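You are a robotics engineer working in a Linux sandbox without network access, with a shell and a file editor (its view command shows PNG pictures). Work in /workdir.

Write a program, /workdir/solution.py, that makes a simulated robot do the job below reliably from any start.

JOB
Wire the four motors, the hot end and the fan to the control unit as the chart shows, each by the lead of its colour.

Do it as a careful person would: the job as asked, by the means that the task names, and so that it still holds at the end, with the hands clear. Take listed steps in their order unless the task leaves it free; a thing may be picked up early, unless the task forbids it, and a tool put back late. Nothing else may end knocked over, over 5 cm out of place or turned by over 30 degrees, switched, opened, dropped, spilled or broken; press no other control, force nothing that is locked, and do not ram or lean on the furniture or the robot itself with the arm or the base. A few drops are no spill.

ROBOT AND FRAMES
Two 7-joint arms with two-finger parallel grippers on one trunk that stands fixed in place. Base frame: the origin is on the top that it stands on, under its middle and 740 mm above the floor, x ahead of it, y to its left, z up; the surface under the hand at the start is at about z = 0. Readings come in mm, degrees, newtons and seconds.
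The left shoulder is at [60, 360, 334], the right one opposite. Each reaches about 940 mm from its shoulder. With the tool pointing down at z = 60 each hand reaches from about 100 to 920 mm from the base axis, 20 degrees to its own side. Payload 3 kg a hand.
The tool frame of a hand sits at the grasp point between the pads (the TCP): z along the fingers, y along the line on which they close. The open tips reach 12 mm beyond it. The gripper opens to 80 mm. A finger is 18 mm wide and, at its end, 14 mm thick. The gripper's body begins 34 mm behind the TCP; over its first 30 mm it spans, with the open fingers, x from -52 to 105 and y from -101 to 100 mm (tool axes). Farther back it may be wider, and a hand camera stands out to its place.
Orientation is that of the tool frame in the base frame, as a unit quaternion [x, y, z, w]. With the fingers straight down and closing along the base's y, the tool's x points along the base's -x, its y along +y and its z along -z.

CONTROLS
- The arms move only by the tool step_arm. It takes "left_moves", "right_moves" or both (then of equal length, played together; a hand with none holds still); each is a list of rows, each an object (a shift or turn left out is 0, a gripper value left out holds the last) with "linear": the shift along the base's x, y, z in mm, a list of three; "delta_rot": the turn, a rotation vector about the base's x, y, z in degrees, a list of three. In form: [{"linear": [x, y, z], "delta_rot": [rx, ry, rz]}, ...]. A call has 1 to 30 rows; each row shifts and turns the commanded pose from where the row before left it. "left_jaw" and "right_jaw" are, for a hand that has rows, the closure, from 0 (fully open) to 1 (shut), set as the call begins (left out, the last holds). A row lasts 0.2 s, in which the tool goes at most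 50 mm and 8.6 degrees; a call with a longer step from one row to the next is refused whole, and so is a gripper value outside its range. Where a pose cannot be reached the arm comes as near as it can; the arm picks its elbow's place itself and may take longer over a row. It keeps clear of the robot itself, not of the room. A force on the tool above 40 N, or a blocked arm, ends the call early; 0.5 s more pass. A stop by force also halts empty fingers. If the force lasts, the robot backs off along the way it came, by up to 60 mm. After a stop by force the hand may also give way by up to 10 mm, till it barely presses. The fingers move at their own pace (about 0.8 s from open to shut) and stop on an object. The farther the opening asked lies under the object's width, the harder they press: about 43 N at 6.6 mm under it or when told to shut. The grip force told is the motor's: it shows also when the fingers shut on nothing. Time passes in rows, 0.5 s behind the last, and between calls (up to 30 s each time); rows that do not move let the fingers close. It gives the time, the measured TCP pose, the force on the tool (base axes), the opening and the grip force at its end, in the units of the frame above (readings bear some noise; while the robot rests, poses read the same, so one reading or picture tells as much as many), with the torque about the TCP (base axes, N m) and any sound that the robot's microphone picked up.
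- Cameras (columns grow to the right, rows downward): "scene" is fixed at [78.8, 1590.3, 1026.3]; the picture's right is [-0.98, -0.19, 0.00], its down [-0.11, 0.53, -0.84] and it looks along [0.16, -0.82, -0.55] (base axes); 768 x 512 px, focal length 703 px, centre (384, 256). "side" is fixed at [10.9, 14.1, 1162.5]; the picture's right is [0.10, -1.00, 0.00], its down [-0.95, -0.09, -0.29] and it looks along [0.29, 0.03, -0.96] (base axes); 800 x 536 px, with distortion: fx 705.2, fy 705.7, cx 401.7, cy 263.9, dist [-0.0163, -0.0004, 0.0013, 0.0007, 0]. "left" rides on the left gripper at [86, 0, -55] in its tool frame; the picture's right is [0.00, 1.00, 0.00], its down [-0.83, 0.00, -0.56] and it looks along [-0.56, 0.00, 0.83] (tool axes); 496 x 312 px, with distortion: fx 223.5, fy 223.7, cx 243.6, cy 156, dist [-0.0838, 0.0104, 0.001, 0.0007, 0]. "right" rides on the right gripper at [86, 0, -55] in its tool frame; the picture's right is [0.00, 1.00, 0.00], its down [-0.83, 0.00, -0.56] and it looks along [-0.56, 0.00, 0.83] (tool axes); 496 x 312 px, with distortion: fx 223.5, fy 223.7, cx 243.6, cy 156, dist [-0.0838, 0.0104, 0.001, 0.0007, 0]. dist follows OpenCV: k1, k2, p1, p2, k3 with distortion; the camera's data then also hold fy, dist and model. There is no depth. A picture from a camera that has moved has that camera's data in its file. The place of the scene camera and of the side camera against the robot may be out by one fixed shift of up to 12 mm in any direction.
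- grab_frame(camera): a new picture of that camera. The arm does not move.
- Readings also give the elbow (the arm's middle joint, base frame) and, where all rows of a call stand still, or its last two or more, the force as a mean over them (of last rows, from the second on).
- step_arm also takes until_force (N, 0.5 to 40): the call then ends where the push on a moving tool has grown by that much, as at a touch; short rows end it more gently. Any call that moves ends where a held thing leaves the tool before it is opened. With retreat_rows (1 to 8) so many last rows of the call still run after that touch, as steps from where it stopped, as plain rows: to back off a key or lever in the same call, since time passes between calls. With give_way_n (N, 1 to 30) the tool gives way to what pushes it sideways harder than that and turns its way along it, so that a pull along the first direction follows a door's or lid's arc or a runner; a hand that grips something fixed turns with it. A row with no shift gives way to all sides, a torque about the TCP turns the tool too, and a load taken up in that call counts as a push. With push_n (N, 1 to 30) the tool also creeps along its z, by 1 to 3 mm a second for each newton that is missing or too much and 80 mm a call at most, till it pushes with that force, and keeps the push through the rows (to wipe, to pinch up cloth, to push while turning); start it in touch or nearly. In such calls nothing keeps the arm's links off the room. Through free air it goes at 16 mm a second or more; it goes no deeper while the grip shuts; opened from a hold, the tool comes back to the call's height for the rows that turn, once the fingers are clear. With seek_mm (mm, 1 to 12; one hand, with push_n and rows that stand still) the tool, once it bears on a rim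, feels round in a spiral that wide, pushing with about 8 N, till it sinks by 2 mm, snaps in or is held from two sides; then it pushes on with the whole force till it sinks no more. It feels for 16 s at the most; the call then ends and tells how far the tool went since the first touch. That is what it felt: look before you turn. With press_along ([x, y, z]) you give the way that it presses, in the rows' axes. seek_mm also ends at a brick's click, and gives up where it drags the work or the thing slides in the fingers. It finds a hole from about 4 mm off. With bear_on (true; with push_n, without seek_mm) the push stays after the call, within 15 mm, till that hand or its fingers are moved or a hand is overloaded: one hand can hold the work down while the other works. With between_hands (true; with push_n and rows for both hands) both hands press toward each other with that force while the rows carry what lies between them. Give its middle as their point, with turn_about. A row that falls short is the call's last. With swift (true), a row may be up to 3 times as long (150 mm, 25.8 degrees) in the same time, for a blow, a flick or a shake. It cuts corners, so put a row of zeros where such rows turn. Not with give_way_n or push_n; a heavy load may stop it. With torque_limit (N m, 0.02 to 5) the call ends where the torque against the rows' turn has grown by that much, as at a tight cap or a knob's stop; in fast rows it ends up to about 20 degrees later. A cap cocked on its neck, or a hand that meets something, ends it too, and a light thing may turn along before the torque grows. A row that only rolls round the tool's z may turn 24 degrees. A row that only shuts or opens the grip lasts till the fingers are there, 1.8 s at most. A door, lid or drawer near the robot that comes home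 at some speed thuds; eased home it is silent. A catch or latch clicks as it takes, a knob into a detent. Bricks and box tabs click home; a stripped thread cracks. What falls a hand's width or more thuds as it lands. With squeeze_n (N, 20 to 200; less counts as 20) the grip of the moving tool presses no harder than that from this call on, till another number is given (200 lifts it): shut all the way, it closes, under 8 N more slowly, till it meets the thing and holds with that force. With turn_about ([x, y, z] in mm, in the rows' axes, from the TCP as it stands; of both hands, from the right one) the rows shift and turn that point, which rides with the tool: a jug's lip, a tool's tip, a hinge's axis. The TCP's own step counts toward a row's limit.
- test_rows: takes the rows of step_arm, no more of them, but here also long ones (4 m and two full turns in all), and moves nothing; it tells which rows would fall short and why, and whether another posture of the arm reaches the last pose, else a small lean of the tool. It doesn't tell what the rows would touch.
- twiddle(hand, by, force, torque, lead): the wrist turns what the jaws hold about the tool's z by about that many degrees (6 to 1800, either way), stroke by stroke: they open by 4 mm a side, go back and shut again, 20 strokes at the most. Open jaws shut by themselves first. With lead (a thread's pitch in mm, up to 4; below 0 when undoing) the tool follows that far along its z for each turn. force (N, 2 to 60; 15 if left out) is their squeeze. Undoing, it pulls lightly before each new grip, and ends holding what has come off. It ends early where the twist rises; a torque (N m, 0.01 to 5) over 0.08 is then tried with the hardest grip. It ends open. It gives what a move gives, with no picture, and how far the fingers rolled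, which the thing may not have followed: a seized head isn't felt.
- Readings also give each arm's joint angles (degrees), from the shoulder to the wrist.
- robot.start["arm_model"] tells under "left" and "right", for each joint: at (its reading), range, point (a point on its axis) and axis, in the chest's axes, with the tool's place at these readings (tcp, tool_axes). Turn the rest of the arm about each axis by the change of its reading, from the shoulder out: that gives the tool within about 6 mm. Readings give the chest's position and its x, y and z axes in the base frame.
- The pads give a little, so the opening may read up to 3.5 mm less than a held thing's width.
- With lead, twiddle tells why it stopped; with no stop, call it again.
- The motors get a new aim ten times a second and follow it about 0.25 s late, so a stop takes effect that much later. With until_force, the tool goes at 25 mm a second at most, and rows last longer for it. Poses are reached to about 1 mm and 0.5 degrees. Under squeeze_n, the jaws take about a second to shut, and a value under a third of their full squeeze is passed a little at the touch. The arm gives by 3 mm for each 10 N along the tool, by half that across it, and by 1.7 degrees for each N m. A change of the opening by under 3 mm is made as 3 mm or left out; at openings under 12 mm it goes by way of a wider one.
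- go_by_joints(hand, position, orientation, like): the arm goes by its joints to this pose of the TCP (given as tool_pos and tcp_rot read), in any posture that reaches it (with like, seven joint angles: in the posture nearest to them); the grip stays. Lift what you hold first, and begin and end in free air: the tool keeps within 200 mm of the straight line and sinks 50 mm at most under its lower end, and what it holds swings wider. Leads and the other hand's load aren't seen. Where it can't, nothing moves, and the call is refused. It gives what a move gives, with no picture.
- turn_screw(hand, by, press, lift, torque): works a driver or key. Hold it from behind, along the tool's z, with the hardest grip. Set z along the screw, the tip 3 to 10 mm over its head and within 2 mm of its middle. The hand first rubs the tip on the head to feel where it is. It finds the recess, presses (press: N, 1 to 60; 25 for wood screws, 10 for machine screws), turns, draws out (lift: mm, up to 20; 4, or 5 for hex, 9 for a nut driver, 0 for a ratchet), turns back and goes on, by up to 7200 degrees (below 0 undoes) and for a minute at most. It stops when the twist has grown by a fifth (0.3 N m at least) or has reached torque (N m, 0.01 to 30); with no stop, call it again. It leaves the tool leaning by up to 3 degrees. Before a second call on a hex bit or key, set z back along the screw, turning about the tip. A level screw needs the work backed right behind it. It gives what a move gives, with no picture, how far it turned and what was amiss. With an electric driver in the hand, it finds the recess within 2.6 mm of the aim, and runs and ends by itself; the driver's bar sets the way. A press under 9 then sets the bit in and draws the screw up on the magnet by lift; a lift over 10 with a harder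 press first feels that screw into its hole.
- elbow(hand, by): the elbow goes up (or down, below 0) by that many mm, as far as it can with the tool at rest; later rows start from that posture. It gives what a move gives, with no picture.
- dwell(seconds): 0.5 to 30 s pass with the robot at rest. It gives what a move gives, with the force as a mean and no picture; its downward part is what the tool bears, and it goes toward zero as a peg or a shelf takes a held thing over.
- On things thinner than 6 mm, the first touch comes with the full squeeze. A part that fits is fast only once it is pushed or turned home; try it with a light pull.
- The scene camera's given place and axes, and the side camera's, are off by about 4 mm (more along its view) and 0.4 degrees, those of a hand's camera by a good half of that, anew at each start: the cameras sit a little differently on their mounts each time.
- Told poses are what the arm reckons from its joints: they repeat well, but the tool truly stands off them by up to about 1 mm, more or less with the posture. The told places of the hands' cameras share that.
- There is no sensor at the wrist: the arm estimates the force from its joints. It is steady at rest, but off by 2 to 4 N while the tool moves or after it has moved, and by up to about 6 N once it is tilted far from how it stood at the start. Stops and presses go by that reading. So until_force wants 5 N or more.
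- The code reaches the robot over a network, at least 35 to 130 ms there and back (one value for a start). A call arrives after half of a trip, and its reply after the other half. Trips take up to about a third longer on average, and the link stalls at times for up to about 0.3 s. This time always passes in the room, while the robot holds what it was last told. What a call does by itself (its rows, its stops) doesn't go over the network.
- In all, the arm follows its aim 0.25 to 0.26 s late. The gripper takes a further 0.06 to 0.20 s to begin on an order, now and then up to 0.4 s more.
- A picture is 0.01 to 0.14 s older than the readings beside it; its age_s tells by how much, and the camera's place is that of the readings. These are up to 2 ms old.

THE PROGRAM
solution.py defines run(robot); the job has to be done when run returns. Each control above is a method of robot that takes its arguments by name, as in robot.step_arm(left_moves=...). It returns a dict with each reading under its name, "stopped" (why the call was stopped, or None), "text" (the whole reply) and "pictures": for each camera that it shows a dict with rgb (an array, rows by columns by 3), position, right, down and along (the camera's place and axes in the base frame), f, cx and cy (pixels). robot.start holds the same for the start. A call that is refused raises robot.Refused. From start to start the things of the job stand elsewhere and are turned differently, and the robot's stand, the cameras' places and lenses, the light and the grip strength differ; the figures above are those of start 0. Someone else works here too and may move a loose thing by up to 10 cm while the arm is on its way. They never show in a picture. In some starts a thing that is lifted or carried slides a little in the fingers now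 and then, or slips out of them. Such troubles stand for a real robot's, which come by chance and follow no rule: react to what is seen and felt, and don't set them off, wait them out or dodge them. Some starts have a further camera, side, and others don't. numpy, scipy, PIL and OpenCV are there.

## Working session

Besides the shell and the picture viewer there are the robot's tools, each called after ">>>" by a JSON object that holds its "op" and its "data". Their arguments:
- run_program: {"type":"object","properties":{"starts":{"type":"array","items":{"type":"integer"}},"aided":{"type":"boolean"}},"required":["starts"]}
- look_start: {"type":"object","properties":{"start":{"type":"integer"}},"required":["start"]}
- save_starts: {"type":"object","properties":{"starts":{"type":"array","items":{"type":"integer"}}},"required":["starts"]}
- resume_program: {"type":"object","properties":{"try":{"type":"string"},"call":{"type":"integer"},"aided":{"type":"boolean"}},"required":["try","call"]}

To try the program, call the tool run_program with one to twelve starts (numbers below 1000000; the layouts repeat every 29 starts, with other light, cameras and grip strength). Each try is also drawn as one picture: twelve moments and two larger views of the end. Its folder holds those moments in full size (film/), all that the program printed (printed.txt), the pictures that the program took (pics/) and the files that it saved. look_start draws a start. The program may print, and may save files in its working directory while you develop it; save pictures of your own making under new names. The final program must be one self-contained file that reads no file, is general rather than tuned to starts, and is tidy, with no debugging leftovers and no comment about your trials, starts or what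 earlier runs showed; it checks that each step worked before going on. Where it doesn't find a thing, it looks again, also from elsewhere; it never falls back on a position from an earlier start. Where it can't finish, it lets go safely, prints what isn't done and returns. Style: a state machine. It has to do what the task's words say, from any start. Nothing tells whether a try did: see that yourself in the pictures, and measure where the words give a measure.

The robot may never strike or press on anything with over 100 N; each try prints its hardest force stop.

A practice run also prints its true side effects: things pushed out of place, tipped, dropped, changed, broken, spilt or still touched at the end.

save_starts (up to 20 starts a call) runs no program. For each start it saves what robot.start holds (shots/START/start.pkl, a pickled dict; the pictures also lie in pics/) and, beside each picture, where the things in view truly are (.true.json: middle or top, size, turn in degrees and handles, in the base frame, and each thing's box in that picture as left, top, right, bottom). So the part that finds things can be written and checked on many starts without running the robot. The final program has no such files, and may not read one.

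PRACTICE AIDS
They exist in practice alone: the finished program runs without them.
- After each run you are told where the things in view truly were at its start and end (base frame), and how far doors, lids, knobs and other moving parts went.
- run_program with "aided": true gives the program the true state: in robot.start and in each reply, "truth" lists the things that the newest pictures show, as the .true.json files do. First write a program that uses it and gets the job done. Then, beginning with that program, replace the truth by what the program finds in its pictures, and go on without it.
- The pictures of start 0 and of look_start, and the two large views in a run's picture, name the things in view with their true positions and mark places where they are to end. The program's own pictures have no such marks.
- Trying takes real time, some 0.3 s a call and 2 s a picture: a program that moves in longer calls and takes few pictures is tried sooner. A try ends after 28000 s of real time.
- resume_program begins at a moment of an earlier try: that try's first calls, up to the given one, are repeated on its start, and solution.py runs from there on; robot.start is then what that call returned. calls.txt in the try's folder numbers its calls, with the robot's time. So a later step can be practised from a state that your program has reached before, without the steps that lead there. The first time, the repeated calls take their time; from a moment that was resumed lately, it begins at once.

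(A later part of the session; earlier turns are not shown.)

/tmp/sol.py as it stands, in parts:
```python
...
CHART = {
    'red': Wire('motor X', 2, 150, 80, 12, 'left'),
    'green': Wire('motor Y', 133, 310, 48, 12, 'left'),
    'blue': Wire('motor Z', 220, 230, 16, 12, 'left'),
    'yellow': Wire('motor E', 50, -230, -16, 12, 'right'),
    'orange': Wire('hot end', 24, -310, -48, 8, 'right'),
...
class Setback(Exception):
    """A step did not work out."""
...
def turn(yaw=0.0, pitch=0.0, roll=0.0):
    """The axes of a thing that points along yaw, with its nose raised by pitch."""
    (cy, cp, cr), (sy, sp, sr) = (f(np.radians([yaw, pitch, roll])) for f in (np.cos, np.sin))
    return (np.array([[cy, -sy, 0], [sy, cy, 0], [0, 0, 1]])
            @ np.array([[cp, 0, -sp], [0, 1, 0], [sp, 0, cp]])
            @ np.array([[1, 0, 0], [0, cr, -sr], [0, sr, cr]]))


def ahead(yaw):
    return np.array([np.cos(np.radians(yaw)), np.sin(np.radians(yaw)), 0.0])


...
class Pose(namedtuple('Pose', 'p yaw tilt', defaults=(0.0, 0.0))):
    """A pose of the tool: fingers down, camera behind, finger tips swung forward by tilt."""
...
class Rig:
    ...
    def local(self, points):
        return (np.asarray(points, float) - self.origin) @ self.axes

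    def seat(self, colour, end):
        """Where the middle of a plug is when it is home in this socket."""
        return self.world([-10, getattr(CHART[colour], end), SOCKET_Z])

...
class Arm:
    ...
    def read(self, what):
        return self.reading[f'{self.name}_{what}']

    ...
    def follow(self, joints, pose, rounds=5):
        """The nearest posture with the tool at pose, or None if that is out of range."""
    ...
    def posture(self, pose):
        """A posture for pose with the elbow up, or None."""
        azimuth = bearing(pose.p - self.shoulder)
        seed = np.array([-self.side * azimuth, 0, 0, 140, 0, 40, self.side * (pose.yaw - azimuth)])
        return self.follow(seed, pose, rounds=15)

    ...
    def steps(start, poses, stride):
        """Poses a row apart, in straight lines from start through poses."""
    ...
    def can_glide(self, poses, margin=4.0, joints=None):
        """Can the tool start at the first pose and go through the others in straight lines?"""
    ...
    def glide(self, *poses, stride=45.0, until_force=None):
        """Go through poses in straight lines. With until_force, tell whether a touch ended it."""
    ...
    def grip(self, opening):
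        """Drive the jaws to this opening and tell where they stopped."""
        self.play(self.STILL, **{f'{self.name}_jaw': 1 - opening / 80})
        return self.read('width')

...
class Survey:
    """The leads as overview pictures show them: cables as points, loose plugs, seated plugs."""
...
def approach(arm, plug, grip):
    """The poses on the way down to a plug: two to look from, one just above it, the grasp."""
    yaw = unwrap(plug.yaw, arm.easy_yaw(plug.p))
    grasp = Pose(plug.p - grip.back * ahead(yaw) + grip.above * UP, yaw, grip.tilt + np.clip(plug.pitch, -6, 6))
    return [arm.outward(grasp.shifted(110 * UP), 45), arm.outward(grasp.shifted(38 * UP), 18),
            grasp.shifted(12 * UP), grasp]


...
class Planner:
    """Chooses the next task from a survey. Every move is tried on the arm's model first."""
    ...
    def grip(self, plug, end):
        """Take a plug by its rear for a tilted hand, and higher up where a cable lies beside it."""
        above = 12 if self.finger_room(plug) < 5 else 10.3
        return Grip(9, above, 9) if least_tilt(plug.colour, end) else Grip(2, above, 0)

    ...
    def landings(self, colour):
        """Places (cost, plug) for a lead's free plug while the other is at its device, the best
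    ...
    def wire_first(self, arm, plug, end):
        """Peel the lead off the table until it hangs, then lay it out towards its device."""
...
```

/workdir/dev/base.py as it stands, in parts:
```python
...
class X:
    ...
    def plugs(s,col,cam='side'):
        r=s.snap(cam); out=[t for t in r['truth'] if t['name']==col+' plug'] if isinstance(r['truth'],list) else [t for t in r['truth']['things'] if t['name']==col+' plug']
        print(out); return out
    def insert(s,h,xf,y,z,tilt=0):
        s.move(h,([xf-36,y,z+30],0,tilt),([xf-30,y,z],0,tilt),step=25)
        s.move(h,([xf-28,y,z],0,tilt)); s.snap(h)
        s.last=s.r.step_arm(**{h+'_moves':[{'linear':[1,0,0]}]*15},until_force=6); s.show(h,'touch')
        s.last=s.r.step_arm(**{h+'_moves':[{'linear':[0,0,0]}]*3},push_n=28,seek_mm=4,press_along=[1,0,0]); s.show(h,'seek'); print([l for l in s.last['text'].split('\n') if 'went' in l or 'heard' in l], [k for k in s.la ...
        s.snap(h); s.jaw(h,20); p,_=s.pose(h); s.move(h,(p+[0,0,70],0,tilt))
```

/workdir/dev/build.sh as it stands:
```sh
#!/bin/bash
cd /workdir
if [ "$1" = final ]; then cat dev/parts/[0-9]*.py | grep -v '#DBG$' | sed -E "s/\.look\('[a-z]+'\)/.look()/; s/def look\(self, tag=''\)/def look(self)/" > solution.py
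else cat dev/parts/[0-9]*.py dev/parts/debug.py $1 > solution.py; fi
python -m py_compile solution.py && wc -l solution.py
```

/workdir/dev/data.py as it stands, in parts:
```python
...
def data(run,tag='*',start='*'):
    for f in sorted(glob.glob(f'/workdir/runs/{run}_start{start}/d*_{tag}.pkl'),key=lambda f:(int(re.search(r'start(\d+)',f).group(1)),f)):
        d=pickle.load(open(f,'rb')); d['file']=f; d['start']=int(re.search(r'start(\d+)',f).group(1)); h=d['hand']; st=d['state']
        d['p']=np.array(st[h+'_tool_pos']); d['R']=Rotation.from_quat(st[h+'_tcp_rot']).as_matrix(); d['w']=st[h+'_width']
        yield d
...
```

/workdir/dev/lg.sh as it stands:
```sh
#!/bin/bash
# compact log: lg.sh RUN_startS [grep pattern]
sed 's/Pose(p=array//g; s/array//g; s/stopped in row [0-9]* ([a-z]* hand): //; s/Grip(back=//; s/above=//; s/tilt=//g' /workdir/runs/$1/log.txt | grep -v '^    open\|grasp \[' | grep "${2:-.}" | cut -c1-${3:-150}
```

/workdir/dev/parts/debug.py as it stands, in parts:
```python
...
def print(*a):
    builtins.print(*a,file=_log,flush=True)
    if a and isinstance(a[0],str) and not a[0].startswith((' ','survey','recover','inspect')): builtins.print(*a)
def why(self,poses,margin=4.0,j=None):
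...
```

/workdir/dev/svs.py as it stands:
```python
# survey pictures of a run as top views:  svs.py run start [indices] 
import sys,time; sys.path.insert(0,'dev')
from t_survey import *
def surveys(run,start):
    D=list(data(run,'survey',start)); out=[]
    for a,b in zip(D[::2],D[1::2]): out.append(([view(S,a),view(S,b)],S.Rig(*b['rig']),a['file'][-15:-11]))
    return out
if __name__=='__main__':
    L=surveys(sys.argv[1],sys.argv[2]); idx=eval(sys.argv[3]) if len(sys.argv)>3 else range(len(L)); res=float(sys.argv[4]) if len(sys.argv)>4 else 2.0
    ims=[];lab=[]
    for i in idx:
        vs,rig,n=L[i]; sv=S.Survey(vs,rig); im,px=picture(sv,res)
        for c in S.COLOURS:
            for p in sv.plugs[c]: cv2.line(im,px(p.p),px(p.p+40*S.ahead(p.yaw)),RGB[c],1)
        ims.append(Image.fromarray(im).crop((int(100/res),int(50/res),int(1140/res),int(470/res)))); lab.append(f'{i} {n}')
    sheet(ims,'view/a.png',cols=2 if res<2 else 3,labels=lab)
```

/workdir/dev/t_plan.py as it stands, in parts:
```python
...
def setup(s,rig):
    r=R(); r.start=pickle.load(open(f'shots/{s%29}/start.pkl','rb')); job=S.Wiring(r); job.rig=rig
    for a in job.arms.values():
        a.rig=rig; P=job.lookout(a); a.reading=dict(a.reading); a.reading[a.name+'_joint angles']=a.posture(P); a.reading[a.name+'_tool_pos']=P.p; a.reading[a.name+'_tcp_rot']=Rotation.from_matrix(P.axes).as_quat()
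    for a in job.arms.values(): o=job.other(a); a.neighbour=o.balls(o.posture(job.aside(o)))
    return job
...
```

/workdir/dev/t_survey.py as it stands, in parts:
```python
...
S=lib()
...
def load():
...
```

```bash
cd /workdir; cat > dev/ed.py <<'E'
import glob
def sub(a,b):
    hits=[f for f in glob.glob('/workdir/dev/parts/*.py') if a in open(f).read()]
    assert len(hits)==1,(hits,a)
    s=open(hits[0]).read(); assert s.count(a)==1,(s.count(a),a); open(hits[0],'w').write(s.replace(a,b))
E
python - <<'E'
import sys; sys.path.insert(0,'dev')
from ed import sub
sub("(0, 90, -104, 104, 61)]","(2, 90, -104, 104, 61)]")
sub("[(0, 60, w.device - 22","[(2, 60, w.device - 22")
sub("""    home = Pose(rig.seat(held.colour, end) - turn(rig.yaw, tilt) @ held.p, rig.yaw, tilt)
""","""    tongue = held.p + turn(0, held.pitch) @ [TONGUE, 0, 0]
    home = Pose(rig.seat(held.colour, end) + TONGUE * ahead(rig.yaw) - turn(rig.yaw, tilt) @ tongue, rig.yaw, tilt)
""")
sub("""UP = np.array""","""TONGUE = 18.0                   # from a plug's middle to the end of its tongue
UP = np.array""")
sub("""        down = approach(arm, plug, grip)
        if not arm.can_glide(down, margin=2, joints=arm.joints):
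            raise Setback(f'the hand does not fit at the {colour} plug')
        arm.glide(*down[:2])
""","""        down = self.way_down(plug)
        arm.glide(*down[:2])
""")
sub("""        above, grasp = approach(arm, plug, grip)[2:]
""","""        above, grasp = self.way_down(plug)[2:]
""")
sub("""    def check_held(self):""","""    def way_down(self, plug):
        \"\"\"The approach to the plug, askew if the hand only fits so: the jaws will turn the plug.\"\"\"
        arm = self.task.arm
        for slant in (0, 4, -4, 8, -8, 12, -12):
            down = approach(arm, plug._replace(yaw=plug.yaw + slant), self.task.grip)
            if arm.can_glide(down, margin=2, joints=arm.joints):
                return down
            print('   why', slant, why(arm, down, 2, arm.joints))  #DBG
        raise Setback(f'the hand does not fit at the {plug.colour} plug')

    def check_held(self):""")
sub("""        arm, colour, plug, grip = self.task[:4]
""","""        arm, colour, plug, grip = self.task[:4]
""")
sub("MOST_TASKS = 60","MOST_TASKS = 30")
E
dev/build.sh; python dev/t_plan.py 2>&1 | grep -v '  plan' | cut -c1-100 | head -50
```

```text
1209 solution.py
== 1 -160
   blue ('sweep', True, -453) 0.3 (array([-16.  ,  26.  ,  15.82]), np.float64(-164.0), 13, 0)
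== 3 -60
   yellow ('sweep', False, 390) 0.6 (array([-314.,  -38.,   14.]), np.float64(-204.0), 0, 0)
   purple ('sweep', True, -452) 0.3 (array([-28.  , -18.  ,  15.82]), np.float64(-176.0), 13, 0)
== 4 40
   red ('sweep', False, 382) 0.4 (array([-306.,  124.,   14.]), np.float64(-182.0), 0, 0)
   orange ('sweep', False, 427) 0.4 (array([-306., -128.,   14.]), np.float64(-221.0), 0, 0)
== 6 40
   blue ('sweep', True, -460) 0.3 (array([-24.  ,  22.  ,  15.82]), np.float64(-138.0), 13, 0)
== 9 90
   yellow ('wire_first', False, 128) 0.2 False
   orange ('shift', True, 162) 0.3 False
   purple ('sweep', True, 358) 0.6 (array([ -98., -114.,   14.]), np.float64(-161.0), 0, 0)
== 10 40
   green ('sweep', False, 400) 0.2 (array([-298.,   76.,   14.]), np.float64(-188.0), 0, 0)
   blue ('sweep', True, -376) 0.3 (array([-66., 150.,  14.]), np.float64(-154.0), 0, 0)
   orange ('shift', True, 167) 0.4 False
   purple ('sweep', True, -402) 0.2 (array([ -32.  , -102.  ,   15.82]), np.float64(-156.0), 13, 0)
== 17 -60
   yellow ('sweep', False, 466) 0.4 (array([-346.,  -66.,   14.]), np.float64(-206.0), 0, -90)
== 20 40
   green ('sweep', True, 386) 0.6 (array([-52.  ,  88.  ,  15.82]), np.float64(-166.0), 13, 0)
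   purple ('shift', True, 158) 0.4 False
== 22 40
   yellow ('sweep', False, 389) 0.8 (array([-292., -138.,   14.]), np.float64(-198.0), 0, 0)
   orange ('sweep', True, 348) 0.8 (array([ -62., -216.,   14.]), np.float64(-146.0), 0, 0)
   purple ('shift', True, 160) 0.4 False
== 23 -60
   red ('wire_first', False, 102) 0.1 False
   blue ('sweep', True, -481) 0.5 (array([-16.  , 184.  ,  15.82]), np.float64(-160.0), 13, 0)
== 27 90
   red ('shift', False, 268) 0.4 False
   blue ('sweep', True, -469) 0.5 (array([-28.  ,  86.  ,  15.82]), np.float64(-122.0), 13, 0)
   purple ('shift', True, 163) 0.4 False
== 28 -160
   red ('wire_first', False, 149) 0.1 False
   green ('sweep', True, -411) 0.3 (array([-34.  , 228.  ,  15.82]), np.float64(-188.0), 13, 0)
   orange ('shift', True, 376) 0.4 False
```

>>> {"op": "run_program", "data": {"starts": [1,0], "aided": true}}

```text
start 1: the program ran to its end; ended at 587 s after 403 calls; force stops 0; side effects: none; picture: runs/019_start1/film.png
truly, at the start (base frame, mm): red lead middle [173.0, 25.0, 3.0]; red plug middle [231.0, -149.0, 6.0], turned -161.0 degrees; red plug middle [115.0, 198.0, 6.0], turned 19.0 degrees; green lead middle [427.0, 88.0, 3.0]; green plug middle [447.0, -94.0, 6.0], turned -174.0 degrees; green plug middle [408.0, 270.0, 6.0], turned 6.0 degrees; blue lead middle [418.0, -30.0, 3.0]; blue plug middle [438.0, -212.0, 6.0], turned -174.0 degrees; blue plug middle [398.0, 152.0, 6.0], turned 6.0 degrees; yellow lead middle [339.0, -309.0, 3.0]; yellow plug middle [401.0, -481.0, 6.0], turned -160.0 degrees; yellow plug middle [276.0, -137.0, 6.0], turned 20.0 degrees; orange lead middle [391.0, -433.0, 4.0]; orange plug middle [407.0, -614.0, 6.0], turned -179.0 degrees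; orange plug middle [401.0, -248.0, 6.0], turned 1.0 degrees; purple lead middle [315.0, -380.0, 4.0]
truly, at the end (base frame, mm): red lead middle [360.0, -52.0, 18.0]; red plug middle [454.0, -10.0, 36.0], turned -91.0 degrees; red plug middle [454.0, -80.0, 36.0], turned -90.0 degrees; green lead middle [386.0, 21.0, 19.0]; green plug middle [453.0, -111.0, 37.0], turned -93.0 degrees; green plug middle [454.0, 149.0, 36.0], turned -87.0 degrees; blue lead middle [372.0, -37.0, 23.0]; blue plug middle [454.0, 70.0, 36.0], turned -90.0 degrees; blue plug middle [454.0, -144.0, 36.0], turned -90.0 degrees; yellow lead middle [372.0, -285.0, 19.0]; yellow plug middle [453.0, -177.0, 36.0], turned -86.0 degrees; yellow plug middle [454.0, -390.0, 36.0], turned -91.0 degrees; orange lead middle [385.0, -336.0, 17.0]; orange plug middle [454.0, -470.0, 35.0], turned -91.0 degrees; orange plug middle [454.0, -208.0, 36.0], turned -91.0 degrees; purple lead middle [360.0, -286.0, 20.0]
finish t 583.0 real 620 d 107 seated 12
All six leads are wired.

start 0: the program ran to its end; ended at 620 s after 431 calls; force stops 4, the hardest at 53 N; side effects: rig purple lead is still touched; picture: runs/019_start0/film.png
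truly, at the start (base frame, mm): red lead middle [380.0, 377.0, 3.0]; red plug middle [424.0, 200.0, 6.0], turned -166.0 degrees; red plug middle [328.0, 552.0, 6.0], turned 17.0 degrees; green lead middle [343.0, 344.0, 4.0]; green plug middle [296.0, 168.0, 6.0], turned 167.0 degrees; green plug middle [412.0, 513.0, 6.0], turned -26.0 degrees; blue lead middle [369.0, 210.0, 3.0]; blue plug middle [407.0, 31.0, 6.0], turned -168.0 degrees; blue plug middle [330.0, 389.0, 6.0], turned 13.0 degrees; yellow lead middle [223.0, -113.0, 3.0]; yellow plug middle [232.0, -296.0, 6.0], turned -177.0 degrees; yellow plug middle [214.0, 69.0, 6.0], turned 3.0 degrees; orange lead middle [411.0, -258.0, 3.0]; orange plug middle [382.0, -439.0, 6.0], turned 171.0 degrees; orange plug middle [442.0, -77.0, 6.0], turned -7.0 degrees; purple lead middle [448.0, -275.0, 4.0]
truly, at the end (base frame, mm): red lead middle [359.0, 149.0, 19.0]; red plug middle [454.0, 120.0, 37.0], turned -90.0 degrees; red plug middle [454.0, 190.0, 36.0], turned -90.0 degrees; green lead middle [386.0, 220.0, 23.0]; green plug middle [454.0, 88.0, 36.0], turned -89.0 degrees; green plug middle [454.0, 350.0, 36.0], turned -89.0 degrees; blue lead middle [374.0, 163.0, 17.0]; blue plug middle [454.0, 270.0, 36.0], turned -90.0 degrees; blue plug middle [454.0, 56.0, 36.0], turned -89.0 degrees; yellow lead middle [323.0, -66.0, 13.0]; yellow plug middle [453.0, 23.0, 36.0], turned -86.0 degrees; yellow plug middle [320.0, -209.0, 6.0], turned -151.0 degrees; orange lead middle [310.0, -181.0, 3.0]; orange plug middle [377.0, -348.0, 6.0], turned -147.0 degrees; orange plug middle [298.0, -2.0, 6.0], turned -10.0 degrees; purple lead middle [473.0, -416.0, 311.0]
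Setback: the left arm did not arrive: stopped in row 3 (left hand): the force on the tool passed its limit at 48 N (the readings are from after the stop); the commanded pose is now the measured one
The yellow lead has come off the device.
Setback: the hand does not fit at the yellow plug
Setback: the hand does not fit at the yellow plug
Setback: the hand does not fit at the yellow plug
Setback: the right arm did not arrive: stopped in row 2 (right hand): the force on the tool passed its limit at 48 N (the readings are from after the stop); the commanded pose is now the measured one
The purple lead has come off the device.
The purple lead has come off the unit.
Setback: the fingers came down on something at the yellow plug
Setback: the fingers came down on something at the yellow plug
Setback: the fingers came down on something at the orange plug
finish t 614.3 real 669 d 112 seated 7
Not done: yellow lead at the motor E, orange lead at the hot end, orange lead at the control unit, purple lead at the fan, purple lead at the control unit
```

```bash
cd /workdir; dev/lg.sh 019_start1 'plan\|Setb\|push\|seek\|seated [a-z]' 130; echo; dev/lg.sh 019_start0 'plan\|Setb\|push\|seek\|seated [a-z]\|why\|The\|^surv' 130 | cut -c1-135
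```

```text
  plan sweep left blue None -452 None None
  plan wire_first left green device 55 (([407., 269.]), 90.0) 2, 10.3, 0)
    push [-2.  -0.5 -0.4] [451.  149.5  47.4] -0.1 -0.5 F [-24.4, 0.2, 6.7] w 15.0  
    seek [-0.4 -0.4 -0.7] [1.7, -0.1, -0.5] [452.6 149.6  47.1] 0.5 0.7 F [-0.9, 0.9, -0.4] w 15.0 it sank and bears ag snap
  plan wire_second left green unit -975 (([185., -20.]), 160.0) 2, 12, 0)
    push [-6.5 -0.4 -0.9] [ 446.5 -112.4   48.5] -0.2 -0.3 F [0.0, 0.4, 1.9] w 14.8 the force on the to 
    seek [ 1.1 -0.1 -0.3] [7.1, 0.4, 0.6] [ 454.1 -112.1   49.1] -1.3 -3.6 F [-0.2, 1.3, 1.9] w 14.8 it sank and bears ag snap
  plan wire_first left red device 62 (([ 231., -148.]), -70.0) 2, 10.3, 0)
    push [-1.3  0.2 -0.2] [451.5 -10.2  47.9] 0.0 -0.5 F [-16.8, 1.2, 3.5] w 14.8  snap
  plan wire_second left red unit -1000 (([ 202., -212.]), -100.0) 2, 10.3, 0)
    push [-0.2 -0.1 -0.6] [451.7 -80.5  46.2] -0.0 -0.5 F [-15.8, 3.8, 4.9] w 15.0  snap
  plan wire_first right orange device 146 (([ 405., -615.]), -90.0) 9, 10.3, 9)
    push [-1.5  0.1  0. ] [ 443.1 -470.    46.7] -0.5 11.8 F [-17.1, -0.8, 2.6] w 15.0  snap
  plan sweep left orange None -370 None None
  plan wire_second right orange unit -975 (([ 345., -263.]), 70.0) 2, 12, 0)
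    push [-1.2  0.  -0.7] [ 450.8 -208.3   48.8] 0.0 -0.3 F [-22.2, -3.3, 3.7] w 14.8  snap
  plan wire_first right yellow device 142 (([ 275., -140.]), 110.0) 2, 12, 0)
    push [ 0.  -0.4 -1.3] [ 453.4 -390.5   47.3] 0.3 -0.5 F [-16.8, -2.8, 1.6] w 15.0  snap
  plan wire_second right yellow unit -975 (([ 323., -130.]), 70.0) 2, 12, 0)
    push [-0.3 -0.1 -0.2] [ 451.6 -176.2   48.1] -0.1 -0.8 F [-16.6, -3.9, 7.1] w 15.0  snap
  plan wire_first left blue device 53 (([ 318., -216.]), -80.0) 2, 10.3, 0)
    push [-0.7 -0.1 -0.9] [451.8  69.7  45.4] 0.1 -0.3 F [-17.3, 2.5, 4.4] w 15.0  snap
  plan wire_second left blue unit -1000 (([ 248., -188.]), -100.0) 2, 10.3, 0)
    push [ 0.5 -0.3 -1.5] [ 452.5 -144.4   44.7] 0.1 -0.2 F [-13.0, 3.4, 1.5] w 15.0  snap
  plan shift right purple None 205 (([ 285., -558.]), -110.0) 2, 10.3, 0)
  plan shift right purple None 180 (([ 363., -483.]), -50.0) 2, 10.3, 0)
  plan shift right purple None 315 (([ 365., -481.]), -50.0) 2, 10.3, 0)
  plan wire_first right purple device 103 (([ 392., -488.]), -40.0) 9, 12, 9)
    push [-1.4 -0.3  0.2] [ 443.9 -310.3   49.1] -0.0 11.6 F [-16.9, -0.5, 4.5] w 14.8  snap
  plan wire_second right purple unit -1000 (([253., -48.]), 110.0) 2, 10.3, 0)
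    push [-0.2 -0.  -0.4] [ 452.3 -240.3   47.1] -0.2 -0.7 F [-16.8, -1.0, 2.7] w 15.0  snap
  seated blue device [ 4.6  2.  -8.4] 0.37
  seated blue unit [ 4.5 -2.8 -9.4] 0.45
  seated green device [ 4.   0.3 -9.2] 0.38
  seated green unit [ 3.3  1.3 -8.1] 0.41
  seated red device [  5.1  -3.9 -10. ] 0.39
  seated red unit [  5.7   2.8 -11. ] 0.44
  seated orange device [ 3.7 -1.5 -9.9] 0.48
  seated orange unit [ 6.   0.3 -9.7] 0.37
  seated purple device [  9.8   4.  -13.4] 0.32
  seated purple unit [ 5.1 -2.2 -7.6] 0.31
  seated yellow device [  6.9  -4.5 -13.3] 0.46
  seated yellow unit [ 7.   1.7 -8.9] 0.34

survey t 32.9 real 24 d 8 seated 0
  plan sweep left blue None -404 None None
survey t 51.7 real 46 d 10 seated 0
  plan wire_first left blue device 31 (([286.,  30.]), -90.0) 2, 10.3, 0)
    push [-1.3  0.  -0.6] [451.2 269.9  47.4] -0.0 -0.8 F [-19.6, -0.2, 3.7] w 14.9  snap
survey t 89.6 real 104 d 16 seated 1
  plan wire_second left blue unit -1000 (([261.,   3.]), -100.0) 2, 10.3, 0)
    push [-0.6 -0.1 -0.9] [452.3  55.7  47. ] 0.0 -0.7 F [-18.4, 3.6, 4.1] w 14.9  snap
survey t 117.8 real 133 d 22 seated 2
  plan wire_first right yellow device 49 (([214.,  70.]), 90.0) 2, 10.3, 0)
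    push [-0.8  0.3 -0.3] [ 451.4 -189.7   46.3] 0.2 -0.5 F [-19.4, 0.4, 3.8] w 14.9  snap
survey t 155.6 real 173 d 28 seated 3
  plan wire_second right yellow unit -1000 (([285.,  53.]), 80.0) 2, 10.3, 0)
    push [ 0.9  0.2 -1.5] [453.1  24.2  44.4] 0.3 -0.6 F [-11.2, -0.4, 0.0] w 14.9  snap
survey t 183.9 real 200 d 34 seated 4
  plan wire_first left green device 51 (([412., 512.]), 70.0) 2, 10.3, 0)
    push [ 0.2 -0.2 -0.9] [451.4 349.9  45.9] -0.0 -0.6 F [-14.6, -1.4, 2.3] w 14.9  snap
survey t 219.5 real 238 d 40 seated 5
  plan wire_second left green unit -975 (([304., 112.]), -70.0) 2, 12, 0)
    push [ 0.2 -0.1 -1. ] [453.   88.   48.3] -0.1 -0.5 F [-17.1, -1.7, 4.0] w 14.9  snap
survey t 246.6 real 266 d 46 seated 6
  plan wire_first left red device 68 (([326., 552.]), 110.0) 2, 10.3, 0)
    push [-1.1 -0.1 -0.8] [451.1 189.9  46.2] -0.3 0.0 F [-17.5, 1.4, 2.9] w 14.9  snap
survey t 283.4 real 304 d 52 seated 7
  plan wire_second left red unit -1000 (([274., -54.]), -90.0) 2, 10.3, 0)
    push [-0.8 -0.  -1.7] [451.5 119.8  44.1] -0.0 -0.3 F [-11.2, 1.6, -1.7] w 14.9  
    seek [ 1.7  0.3 -1.7] [2.1, 0.2, -0.1] [454.  120.1  44.1] 0.1 -0.2 F [-2.5, -0.6, 0.8] w 14.9 it sank and bears ag snap
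survey t 316.4 real 336 d 58 seated 8
  plan wire_first right purple device 55 (([ 491., -450.]), -80.0) 9, 10.3, 9)
    push [-1.7  0.4  0.3] [ 443.2 -109.7   46.4] 0.2 11.5 F [-16.5, -2.2, 3.8] w 14.9  snap
survey t 352.8 real 375 d 64 seated 9
  plan wire_second right purple unit -1000 (([224.,  96.]), 90.0) 2, 10.3, 0)
    push [-1.9  0.3  0.1] [450.6 -39.8  48.4] 0.3 -0.7 F [-19.2, -0.9, 5.9] w 14.9  snap
survey t 381.6 real 402 d 70 seated 10
  plan shift right orange None 186 (([ 381., -439.]), -100.0) 2, 10.3, 0)
survey t 408.1 real 428 d 75 seated 10
  plan shift right orange None 198 (([ 388., -315.]), -30.0) 2, 10.3, 0)
survey t 431.2 real 456 d 80 seated 10
  plan shift right orange None 308 (([ 388., -313.]), -30.0) 2, 10.3, 0)
survey t 453.7 real 481 d 85 seated 10
  plan sweep left orange None 378 None None
Setback: the left arm did not arrive: the force on the tool passed its limit at 48 N (the readings are from after the stop); the c
survey t 474.4 real 507 d 87 seated 10
The yellow lead has come off the device.
  plan wire_second left yellow device -905 (([ 336., -258.]), -70.0) 2, 12, 0)
   why 0 ('other arm', ([-128., -296.,  128.]), -74, -6, ([-295.,   82.,  529.]), ([65., 39.,  1., 92., -2., 55., -7.]))
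   why 4 ('other arm', ([-128., -296.,  128.]), -70, -6, ([-296.,   81.,  529.]), ([65., 39.,  1., 92., -1., 55., -4.]))
   why -4 ('other arm', ([-127., -296.,  128.]), -78, -6, ([-294.,   82.,  529.]), ([ 65.,  39.,   2.,  92.,  -3.,  55., -10.]))
   why 8 ('other arm', ([-128., -296.,  128.]), -66, -6, ([-297.,   81.,  529.]), ([66., 39.,  0., 92., -0., 55., -0.]))
   why -8 ('other arm', ([-127., -296.,  128.]), -82, -6, ([-293.,   83.,  529.]), ([ 64.,  39.,   2.,  92.,  -4.,  55., -14.]))
   why 12 ('other arm', ([-128., -296.,  128.]), -62, -6, ([-298.,   80.,  529.]), ([66., 39., -1., 92.,  1., 55.,  3.]))
   why -12 ('other arm', ([-127., -296.,  128.]), -86, -6, ([-292.,   83.,  529.]), ([ 64.,  39.,   3.,  92.,  -5.,  55., -17.]))
Setback: the hand does not fit at the yellow plug
survey t 485.9 real 515 d 90 seated 9
  plan wire_second left yellow device -795 (([ 336., -258.]), -70.0) 2, 12, 0)
   why 0 ('other arm', ([-127., -296.,  128.]), -74, -6, ([-295.,   81.,  528.]), ([65., 39.,  1., 91., -2., 56., -7.]))
   why 4 ('other arm', ([-127., -296.,  128.]), -70, -6, ([-296.,   81.,  528.]), ([65., 39.,  0., 91., -1., 56., -4.]))
   why -4 ('other arm', ([-127., -296.,  128.]), -78, -6, ([-294.,   82.,  528.]), ([ 65.,  39.,   2.,  91.,  -3.,  55., -11.]))
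   why 8 ('other arm', ([-128., -296.,  128.]), -66, -6, ([-297.,   80.,  528.]), ([66., 39., -0., 91.,  0., 56., -0.]))
   why -8 ('other arm', ([-127., -296.,  128.]), -82, -6, ([-293.,   82.,  529.]), ([ 64.,  39.,   2.,  92.,  -4.,  55., -14.]))
   why 12 ('other arm', ([-128., -296.,  128.]), -62, -6, ([-298.,   80.,  528.]), ([66., 39., -1., 91.,  1., 56.,  3.]))
   why -12 ('other arm', ([-127., -296.,  128.]), -86, -6, ([-293.,   83.,  529.]), ([ 64.,  39.,   3.,  92.,  -5.,  55., -17.]))
Setback: the hand does not fit at the yellow plug
survey t 497.9 real 523 d 93 seated 9
  plan wire_second left yellow device 315 (([ 336., -257.]), -70.0) 2, 12, 0)
   why 0 ('other arm', ([-127., -296.,  128.]), -74, -6, ([-294.,   82.,  529.]), ([65., 39.,  1., 92., -2., 55., -7.]))
   why 4 ('other arm', ([-127., -296.,  128.]), -70, -6, ([-295.,   81.,  528.]), ([65., 39.,  1., 91., -1., 55., -4.]))
   why -4 ('other arm', ([-127., -296.,  128.]), -78, -6, ([-293.,   82.,  529.]), ([ 64.,  39.,   2.,  92.,  -3.,  55., -10.]))
   why 8 ('other arm', ([-128., -296.,  128.]), -66, -6, ([-296.,   81.,  528.]), ([66., 39.,  0., 91., -0., 55., -0.]))
   why -8 ('other arm', ([-127., -296.,  128.]), -82, -6, ([-293.,   83.,  529.]), ([ 64.,  39.,   3.,  92.,  -4.,  55., -14.]))
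   why 12 ('other arm', ([-128., -296.,  128.]), -62, -6, ([-297.,   81.,  528.]), ([66., 39., -0., 91.,  1., 55.,  3.]))
   why -12 ('other arm', ([-127., -296.,  128.]), -86, -6, ([-292.,   83.,  529.]), ([ 64.,  39.,   3.,  92.,  -5.,  55., -17.]))
Setback: the hand does not fit at the yellow plug
survey t 511.2 real 532 d 96 seated 9
  plan sweep right yellow None 330 None None
survey t 530.7 real 548 d 98 seated 9
  plan sweep right orange None -85 None None
Setback: the right arm did not arrive: the force on the tool passed its limit at 48 N (the readings are from after the stop); the 
survey t 560.7 real 582 d 100 seated 9
The purple lead has come off the device.
The purple lead has come off the unit.
  plan wire_second right yellow device -975 (([ 321., -206.]), -60.0) 2, 12, 0)
Setback: the fingers came down on something at the yellow plug
survey t 584.1 real 618 d 104 seated 7
  plan wire_second right yellow device -865 (([ 319., -206.]), -60.0) 2, 12, 0)
Setback: the fingers came down on something at the yellow plug
survey t 600.2 real 645 d 108 seated 7
  plan wire_first right orange device 120 (([299.,  -3.]), 80.0) 9, 12, 9)
Setback: the fingers came down on something at the orange plug
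```

View /workdir/runs/019_start0/film.png

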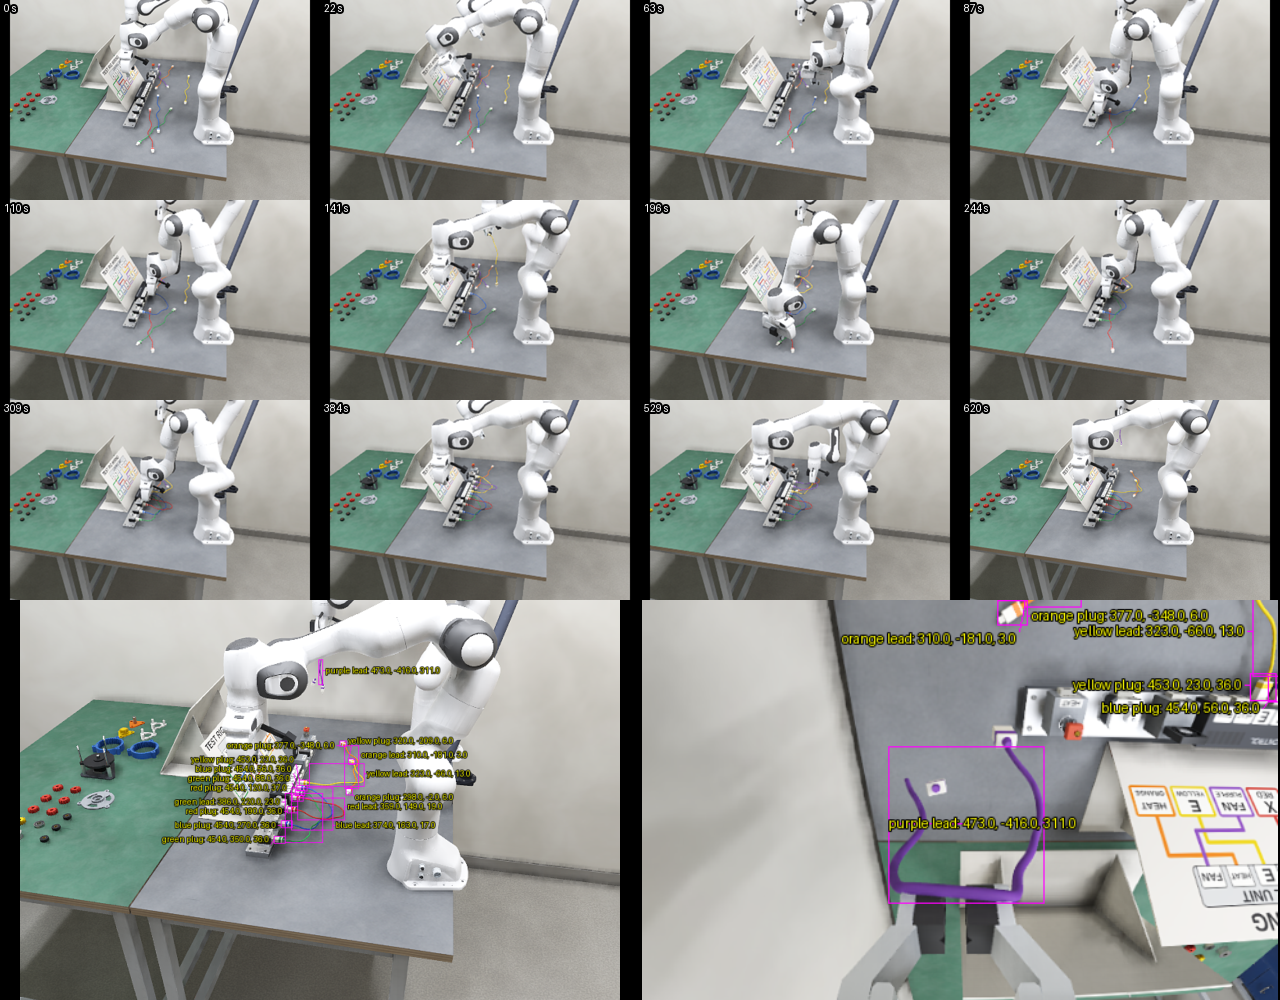

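```bash
cd /workdir; python dev/svs.py 019 0 "[0,9,11,12,13,14,15,19,20]" 2.0; dev/lg.sh 019_start0 'sweep \[\|swept'
```

```text
  sweep [413.7 109.8  15.8] 0 13 [295.7 109.6  14. ]
    swept [295.6 110.1  14.4] 0.1 -0.2 F [0.8, -0.3, -0.9] w 0.0  
  sweep [ 392.3 -134.2   14. ] 0 0 [ 222.3 -134.6   14. ]
    swept [ 331.5 -135.2   18.4] 1.0 0.3 F [5.1, -1.8, 2.4] w 0.0 the force on the too 
  sweep [ 272.3 -144.5   14. ] 0 0 [ 321.3 -144.4   14. ]
    swept [ 321.9 -144.8   13.9] 0.0 -0.1 F [-0.3, -0.8, 0.3] w 0.0  
  sweep [422.2 -72.1  15.8] 0 13 [282.2 -72.5  14. ]
    swept [293.2 -71.3  16.1] -0.5 0.9 F [6.4, -0.3, 0.7] w 0.0 the force on the t 
```

View /workdir/view/a.png

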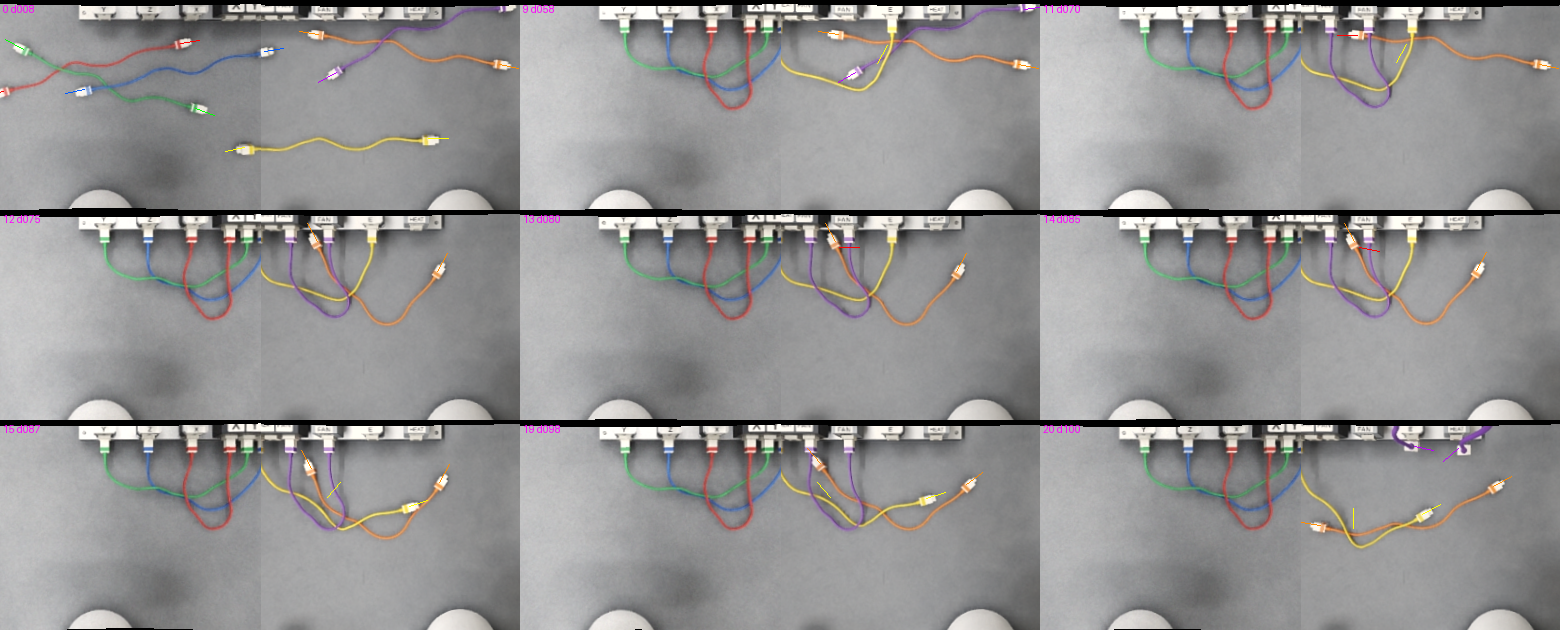

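```bash
cd /workdir; cat > dev/t_w2.py <<'E'
import sys; sys.path.insert(0,'dev')
from t_why import *
from svs import surveys
S.Planner.feasible=feas
def case(vs,rig,s,c,n=1):
    job=setup(s,rig); sv=S.Survey(vs,rig); pl=S.Planner(sv,job.arms,set(),[],[]); arm=job.arms[S.CHART[c].hand]; print(s,c,round(rig.origin[1]))
    for p in sv.plugs[c]:
        print('  plug',rig.local(p.p).round(),p.yaw)
        w=why(arm,S.approach(arm,p,pl.grip(p,None)))
        if w: print('   grasp',w); continue
        L=pl.landings(c); pl.landings=lambda c:L[:n]; pl.wire_first(arm,p,'device'); del pl.landings
if __name__=='__main__':
    L=surveys('019','0')
    for i in (11,12): case(*L[i][:2],0,'orange')
    L=surveys('019','1')
    for i in (12,13): case(*L[i][:2],1,'purple')
    D=load()
    for s,c in [(9,'orange'),(10,'orange'),(20,'purple'),(22,'purple'),(27,'purple'),(28,'orange')]: case(*D[s],s,c)
E
python dev/t_w2.py | sed 's/array//g'
```

```text
0 orange 40
  plug [ -84. -478.    6.] -100.0
      ('ik', ([ 400., -433.,   54.]), -100, 9, 348, ([-16.,   2.,   2., 162., -31.,  18., 116.]))
0 orange 40
  plug [ -17. -114.    6.] 30.0
   grasp ('hit', ([ -18., -115.,   56.]), 30, 0, ([-252., -286.,  600.]), ([ 36.,  21.,   0., 140.,   0.,  19.,   6.]))
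  plug [ -77. -355.    6.] -30.0
      ('ik', ([ 380., -310.,   28.]), -30, 9, 324, ([  1.,  11.,  -4., 160., -76.,   3., 102.]))
1 purple -160
  plug [-180. -398.    6.] -110.0
      ('ik', ([ 301., -561.,   54.]), -110, 9, 314, ([-51.,  -1.,   7., 168., -40.,  13., 105.]))
  plug [-72. -51.   6.] 70.0
   grasp ('hit', ([-72., -53.,  30.]), 70, 0, ([-251., -132.,  614.]), ([ 24.,  16.,  -0., 160.,  -0.,   4., -46.]))
1 purple -160
  plug [-67. -27.   6.] 40.0
   grasp ('hit', ([-69., -29.,  30.]), 40, 0, ([-251., -122.,  612.]), ([ 27.,  17.,  -0., 158.,  -0.,   5., -13.]))
  plug [-101. -322.    6.] -50.0
      ('ik', ([ 357., -476.,   28.]), -50, 9, 319, ([-29.,  12.,  -6., 160., -82.,   1.,  98.]))
9 orange 90
  plug [ -48. -375.    6.] -90.0
      ('start', Pose(p=([ 422.02, -275.28,  125.8 ]), yaw=np.float64(-90.0), tilt=np.float64(9.0)))
  plug [-54.  -9.   6.] 90.0
   grasp ('hit', ([-54., -11.,  30.]), 90, 0, ([-254., -261.,  554.]), ([ 51.,  33.,  -0., 123.,  -0.,  24., -39.]))
10 orange 40
  plug [-125. -499.    6.] -110.0
      ('ik', ([ 373., -460.,   90.]), -110, 9, 328, ([-21.,  -8.,   4., 166., -21.,  24., 112.]))
  plug [ -35. -142.    6.] 80.0
   grasp ('hit', ([ -35., -144.,   54.]), 80, 0, ([-258., -298.,  608.]), ([ 35.,  18.,  -0., 146.,   0.,  16., -45.]))
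20 purple 40
  plug [-20. -66.   6.] 90.0
   grasp ('hit', ([-20., -68.,  54.]), 90, 0, ([-249., -267.,  589.]), ([ 41.,  24.,  -0., 135.,   0.,  21., -49.]))
  plug [ -29. -435.    6.] -90.0
      ('ik', ([ 434., -386.,   54.]), -90, 9, 375, ([ -7.,   4.,   2., 159., -30.,  18., 113.]))
22 purple 40
  plug [ -35. -433.    6.] -90.0
      ('ik', ([ 431., -384.,   54.]), -90, 9, 372, ([ -7.,   4.,   2., 160., -30.,  18., 114.]))
  plug [-62. -66.   6.] 90.0
   grasp ('hit', ([-62., -68.,  28.]), 90, 0, ([-255., -253.,  585.]), ([ 44.,  25.,   0., 140.,   0.,  15., -46.]))
27 purple 90
  plug [ -35. -461.    6.] -80.0
      ('ik', ([ 432., -363.,   54.]), -80, 9, 372, ([ -5.,   4.,   3., 160., -33.,  17., 109.]))
  plug [-89. -99.   6.] 100.0
   grasp ('hit', ([ -89., -101.,   28.]), 100, 0, ([-265., -296.,  587.]), ([ 48.,  25.,  -0., 141.,   0.,  14., -52.]))
28 orange -160
  plug [-164. -408.    6.] -90.0
      ('ik', ([ 301., -560.,   28.]), -90, 9, 313, ([-52.,  10.,   1., 161., -74.,   6., 113.]))
  plug [-183.  -40.    6.] 100.0
   grasp ('start', Pose(p=([ 317.37, -176.59,  125.8 ]), yaw=np.float64(100.0), tilt=np.float64(0.0)))
```

```bash
cd /workdir; python - <<'E'
import sys; sys.path.insert(0,'dev')
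from ed import sub
sub('''    def follow(self, joints, pose, rounds=5):
        """The nearest posture with the tool at pose, or None if that is out of range."""
''','''    def follow(self, joints, pose, rounds=5, ease=1.0):
        """The nearest posture with the tool at pose, or None if that is out of range.
        ease tells how readily each joint moves."""
''')
sub("""            jacobian = np.vstack([np.cross(hinges, tcp - pivots).T / 500, hinges.T])
            step = np.degrees(jacobian.T @""","""            jacobian = ease * np.vstack([np.cross(hinges, tcp - pivots).T / 500, hinges.T])
            step = ease * np.degrees(jacobian.T @""")
sub('''        """A posture for pose with the elbow up, or None."""''','''        """A posture for pose with the elbow up and the forearm hardly rolled, or None."""''')
sub("return self.follow(seed, pose, rounds=15)","return self.follow(seed, pose, rounds=20, ease=np.array([1, 1, 1, 1, 0.15, 1, 1]))")
E
python dev/t_w2.py | sed 's/array//g' | grep -v grasp; python - <<'E'
import pickle,numpy as np
m=pickle.load(open('/workdir/shots/0/start.pkl','rb'))['arm_model']
print(m['left']['range'],m['right']['range'])
E
```

```text
0 orange 40
  plug [ -84. -478.    6.] -100.0
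      ('ik', ([ 412., -436.,   90.]), -100, 9, 360, ([-37.,  -5.,  26., 161., -17.,  24., 105.]))
0 orange 40
  plug [ -17. -114.    6.] 30.0
  plug [ -77. -355.    6.] -30.0
      ('ik', ([ 380., -310.,   28.]), -30, 9, 324, ([-31.,  13.,  27., 159., -83.,  10., 107.]))
1 purple -160
  plug [-180. -398.    6.] -110.0
      ('ik', ([ 301., -561.,   54.]), -110, 9, 314, ([-78.,  -2.,  34., 168., -37.,  12., 103.]))
  plug [-72. -51.   6.] 70.0
1 purple -160
  plug [-67. -27.   6.] 40.0
  plug [-101. -322.    6.] -50.0
      ('ik', ([ 357., -476.,   28.]), -50, 9, 319, ([-54.,  12.,  19., 159., -87.,   6., 100.]))
9 orange 90
  plug [ -48. -375.    6.] -90.0
      ('start', Pose(p=([ 422.02, -275.28,  125.8 ]), yaw=np.float64(-90.0), tilt=np.float64(9.0)))
  plug [-54.  -9.   6.] 90.0
10 orange 40
  plug [-125. -499.    6.] -110.0
      ('ik', ([ 373., -460.,   90.]), -110, 9, 328, ([-39.,  -9.,  23., 166., -14.,  24., 107.]))
  plug [ -35. -142.    6.] 80.0
20 purple 40
  plug [-20. -66.   6.] 90.0
  plug [ -29. -435.    6.] -90.0
      ('ik', ([ 434., -386.,   90.]), -90, 9, 375, ([-30.,  -4.,  27., 161., -18.,  24., 103.]))
22 purple 40
  plug [ -35. -433.    6.] -90.0
      ('ik', ([ 431., -384.,   90.]), -90, 9, 372, ([-29.,  -5.,  27., 161., -17.,  24., 103.]))
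  plug [-62. -66.   6.] 90.0
27 purple 90
  plug [ -35. -461.    6.] -80.0
      ('ik', ([ 432., -363.,   54.]), -80, 9, 372, ([-34.,   4.,  30., 160., -38.,  18., 113.]))
  plug [-89. -99.   6.] 100.0
28 orange -160
  plug [-164. -408.    6.] -90.0
      ('ik', ([ 315., -571.,   54.]), -90, 9, 331, ([-85.,   1.,  38., 166., -46.,  10.,  89.]))
  plug [-183.  -40.    6.] 100.0
[[-164.0, 164.0], [-99.0, 99.0], [-164.0, 164.0], [6.0, 174.0], [-164.0, 164.0], [-33.0, 179.0], [-209.0, 119.0]] [[-164.0, 164.0], [-99.0, 99.0], [-164.0, 164.0], [6.0, 174.0], [-164.0, 164.0], [-33.0, 179.0], [-209.0, 119.0]]
```

```bash
cd /workdir; cat > dev/t_rev.py <<'E'
import sys; sys.path.insert(0,'dev')
from t_why import *
from svs import surveys
def case(vs,rig,s,c):
    job=setup(s,rig); sv=S.Survey(vs,rig); pl=S.Planner(sv,job.arms,set(),[],[]); arm=job.arms[S.CHART[c].hand]
    for p in sv.plugs[c]:
        if why(arm,S.approach(arm,p,pl.grip(p,None))): continue
        down=S.approach(arm,p,pl.grip(p,'device')); j=arm.posture(down[-1]); print(s,c,p.p.round(),p.yaw,j if j is None else j.round())
        if j is None: continue
        for q in arm.steps(down[-1],down[-2::-1],45):
            j=arm.follow(j,q)
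            if j is None: break
        print('   top',j if j is None else j.round())
L=surveys('019','0')
for i in (11,12): case(*L[i][:2],0,'orange')
L=surveys('019','1')
for i in (12,13): case(*L[i][:2],1,'purple')
D=load()
for s,c in [(9,'orange'),(10,'orange'),(20,'purple'),(22,'purple'),(27,'purple'),(28,'orange')]: case(*D[s],s,c)
E
python dev/t_rev.py; python - <<'E'
import sys; sys.path.insert(0,'dev')
from t_plan import *
# how the real joints compare with a min-norm model over pick and carry
prev=None
for d in list(data('019','*','1'))[8:44]:
    if d['tag'] in('high','low','held'):
        j=np.array(d['state'][d['hand']+'_joint angles']); print(d['file'][-14:],d['hand'],d['p'].round(),j.round())
E
```

```text
0 orange [ 381. -439.    6.] -100.0 None
0 orange [ 388. -315.    6.] -30.0 [ 37.  22. -26. 168. -12. -15.  55.]
   top [ 78. -16. -78. 162. -57.  24.  82.]
1 purple [ 285. -558.    6.] -110.0 [  1.  22. -40. 169. -31. -11. 104.]
   top [ 19. -17. -65. 165. -54.  30. 113.]
1 purple [ 363. -483.    6.] -50.0 [  1.  22. -21. 169.  -9. -17.  41.]
   top [ 46. -17. -77. 163. -59.  22.  73.]
9 orange [ 416. -286.    6.] -90.0 None
10 orange [ 340. -459.    6.] -110.0 None
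20 purple [ 434. -395.    6.] -90.0 [ 22.  22. -23. 157. -14.   3. 104.]
   top [ 32.  -4. -37. 160. -28.  25. 111.]
22 purple [ 431. -393.    6.] -90.0 [ 22.  22. -23. 157. -14.   3. 105.]
   top [ 33.  -5. -38. 160. -29.  25. 111.]
27 purple [ 429. -372.    6.] -80.0 [ 26.  22. -24. 158. -15.   1.  99.]
   top [ 39.  -5. -41. 161. -31.  24. 106.]
28 orange [ 301. -569.    6.] -90.0 [ -6.  22. -31. 169. -16. -14.  71.]
   top [ 22. -14. -70. 163. -54.  24.  92.]
/d012_high.pkl left [406. 268. 126.] [ 18.  -6.  -3. 164.  -0.  22. 105.]
1/d013_low.pkl left [407. 269.  53.] [ 17.  10.  -1. 162.   3.   7. 108.]
/d014_held.pkl left [406. 270. 126.] [ 31.  -7. -18. 164.  -4.  22. 113.]
/d015_held.pkl left [429. 150.  47.] [ 38.  18.  -7. 150.  10.  13.  22.]
/d018_high.pkl left [186. -20. 127.] [  58.   -0.   14.  156.    0.   24. -128.]
1/d019_low.pkl left [187. -19.  56.] [  58.   14.   11.  154.   -6.   13. -127.]
/d020_held.pkl left [186. -19. 127.] [  53.   -1.   18.  156.    3.   25. -134.]
/d021_held.pkl left [ 428. -111.   49.] [ 65.  35. -12. 116.  14.  30.  42.]
/d024_high.pkl left [ 230. -146.  126.] [ 69.  17.   3. 131.  -1.  32.   2.]
1/d025_low.pkl left [ 229. -146.   54.] [ 69.  27.   2. 130.  -2.  24.   5.]
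/d026_held.pkl left [ 229. -146.  126.] [ 68.  17.   4. 131.  -2.  33.   5.]
/d027_held.pkl left [428.  -9.  48.] [ 42.  26.   3. 132.  -4.  21.  48.]
/d030_high.pkl left [ 202. -210.  125.] [ 76.  24.  -0. 119.   0.  37. -24.]
1/d031_low.pkl left [ 201. -210.   55.] [ 76.  32.   0. 118.  -1.  29. -24.]
/d032_held.pkl left [ 200. -210.  126.] [ 76.  24.   0. 119.  -0.  38. -25.]
/d033_held.pkl left [429. -79.  47.] [ 69.  34. -18. 121.  19.  27.  38.]
/d036_high.pkl right [ 404. -606.  126.] [-27.   2.  -9. 154. -21.  19.  73.]
1/d037_low.pkl right [ 407. -605.   54.] [-25.  16. -12. 152. -25.   7.  77.]
/d038_held.pkl right [ 407. -605.  125.] [-28.   2.  -8. 154. -18.  19.  70.]
/d039_held.pkl right [ 420. -470.   47.] [-48.  22.  42. 154.  79. -14. -89.]
```

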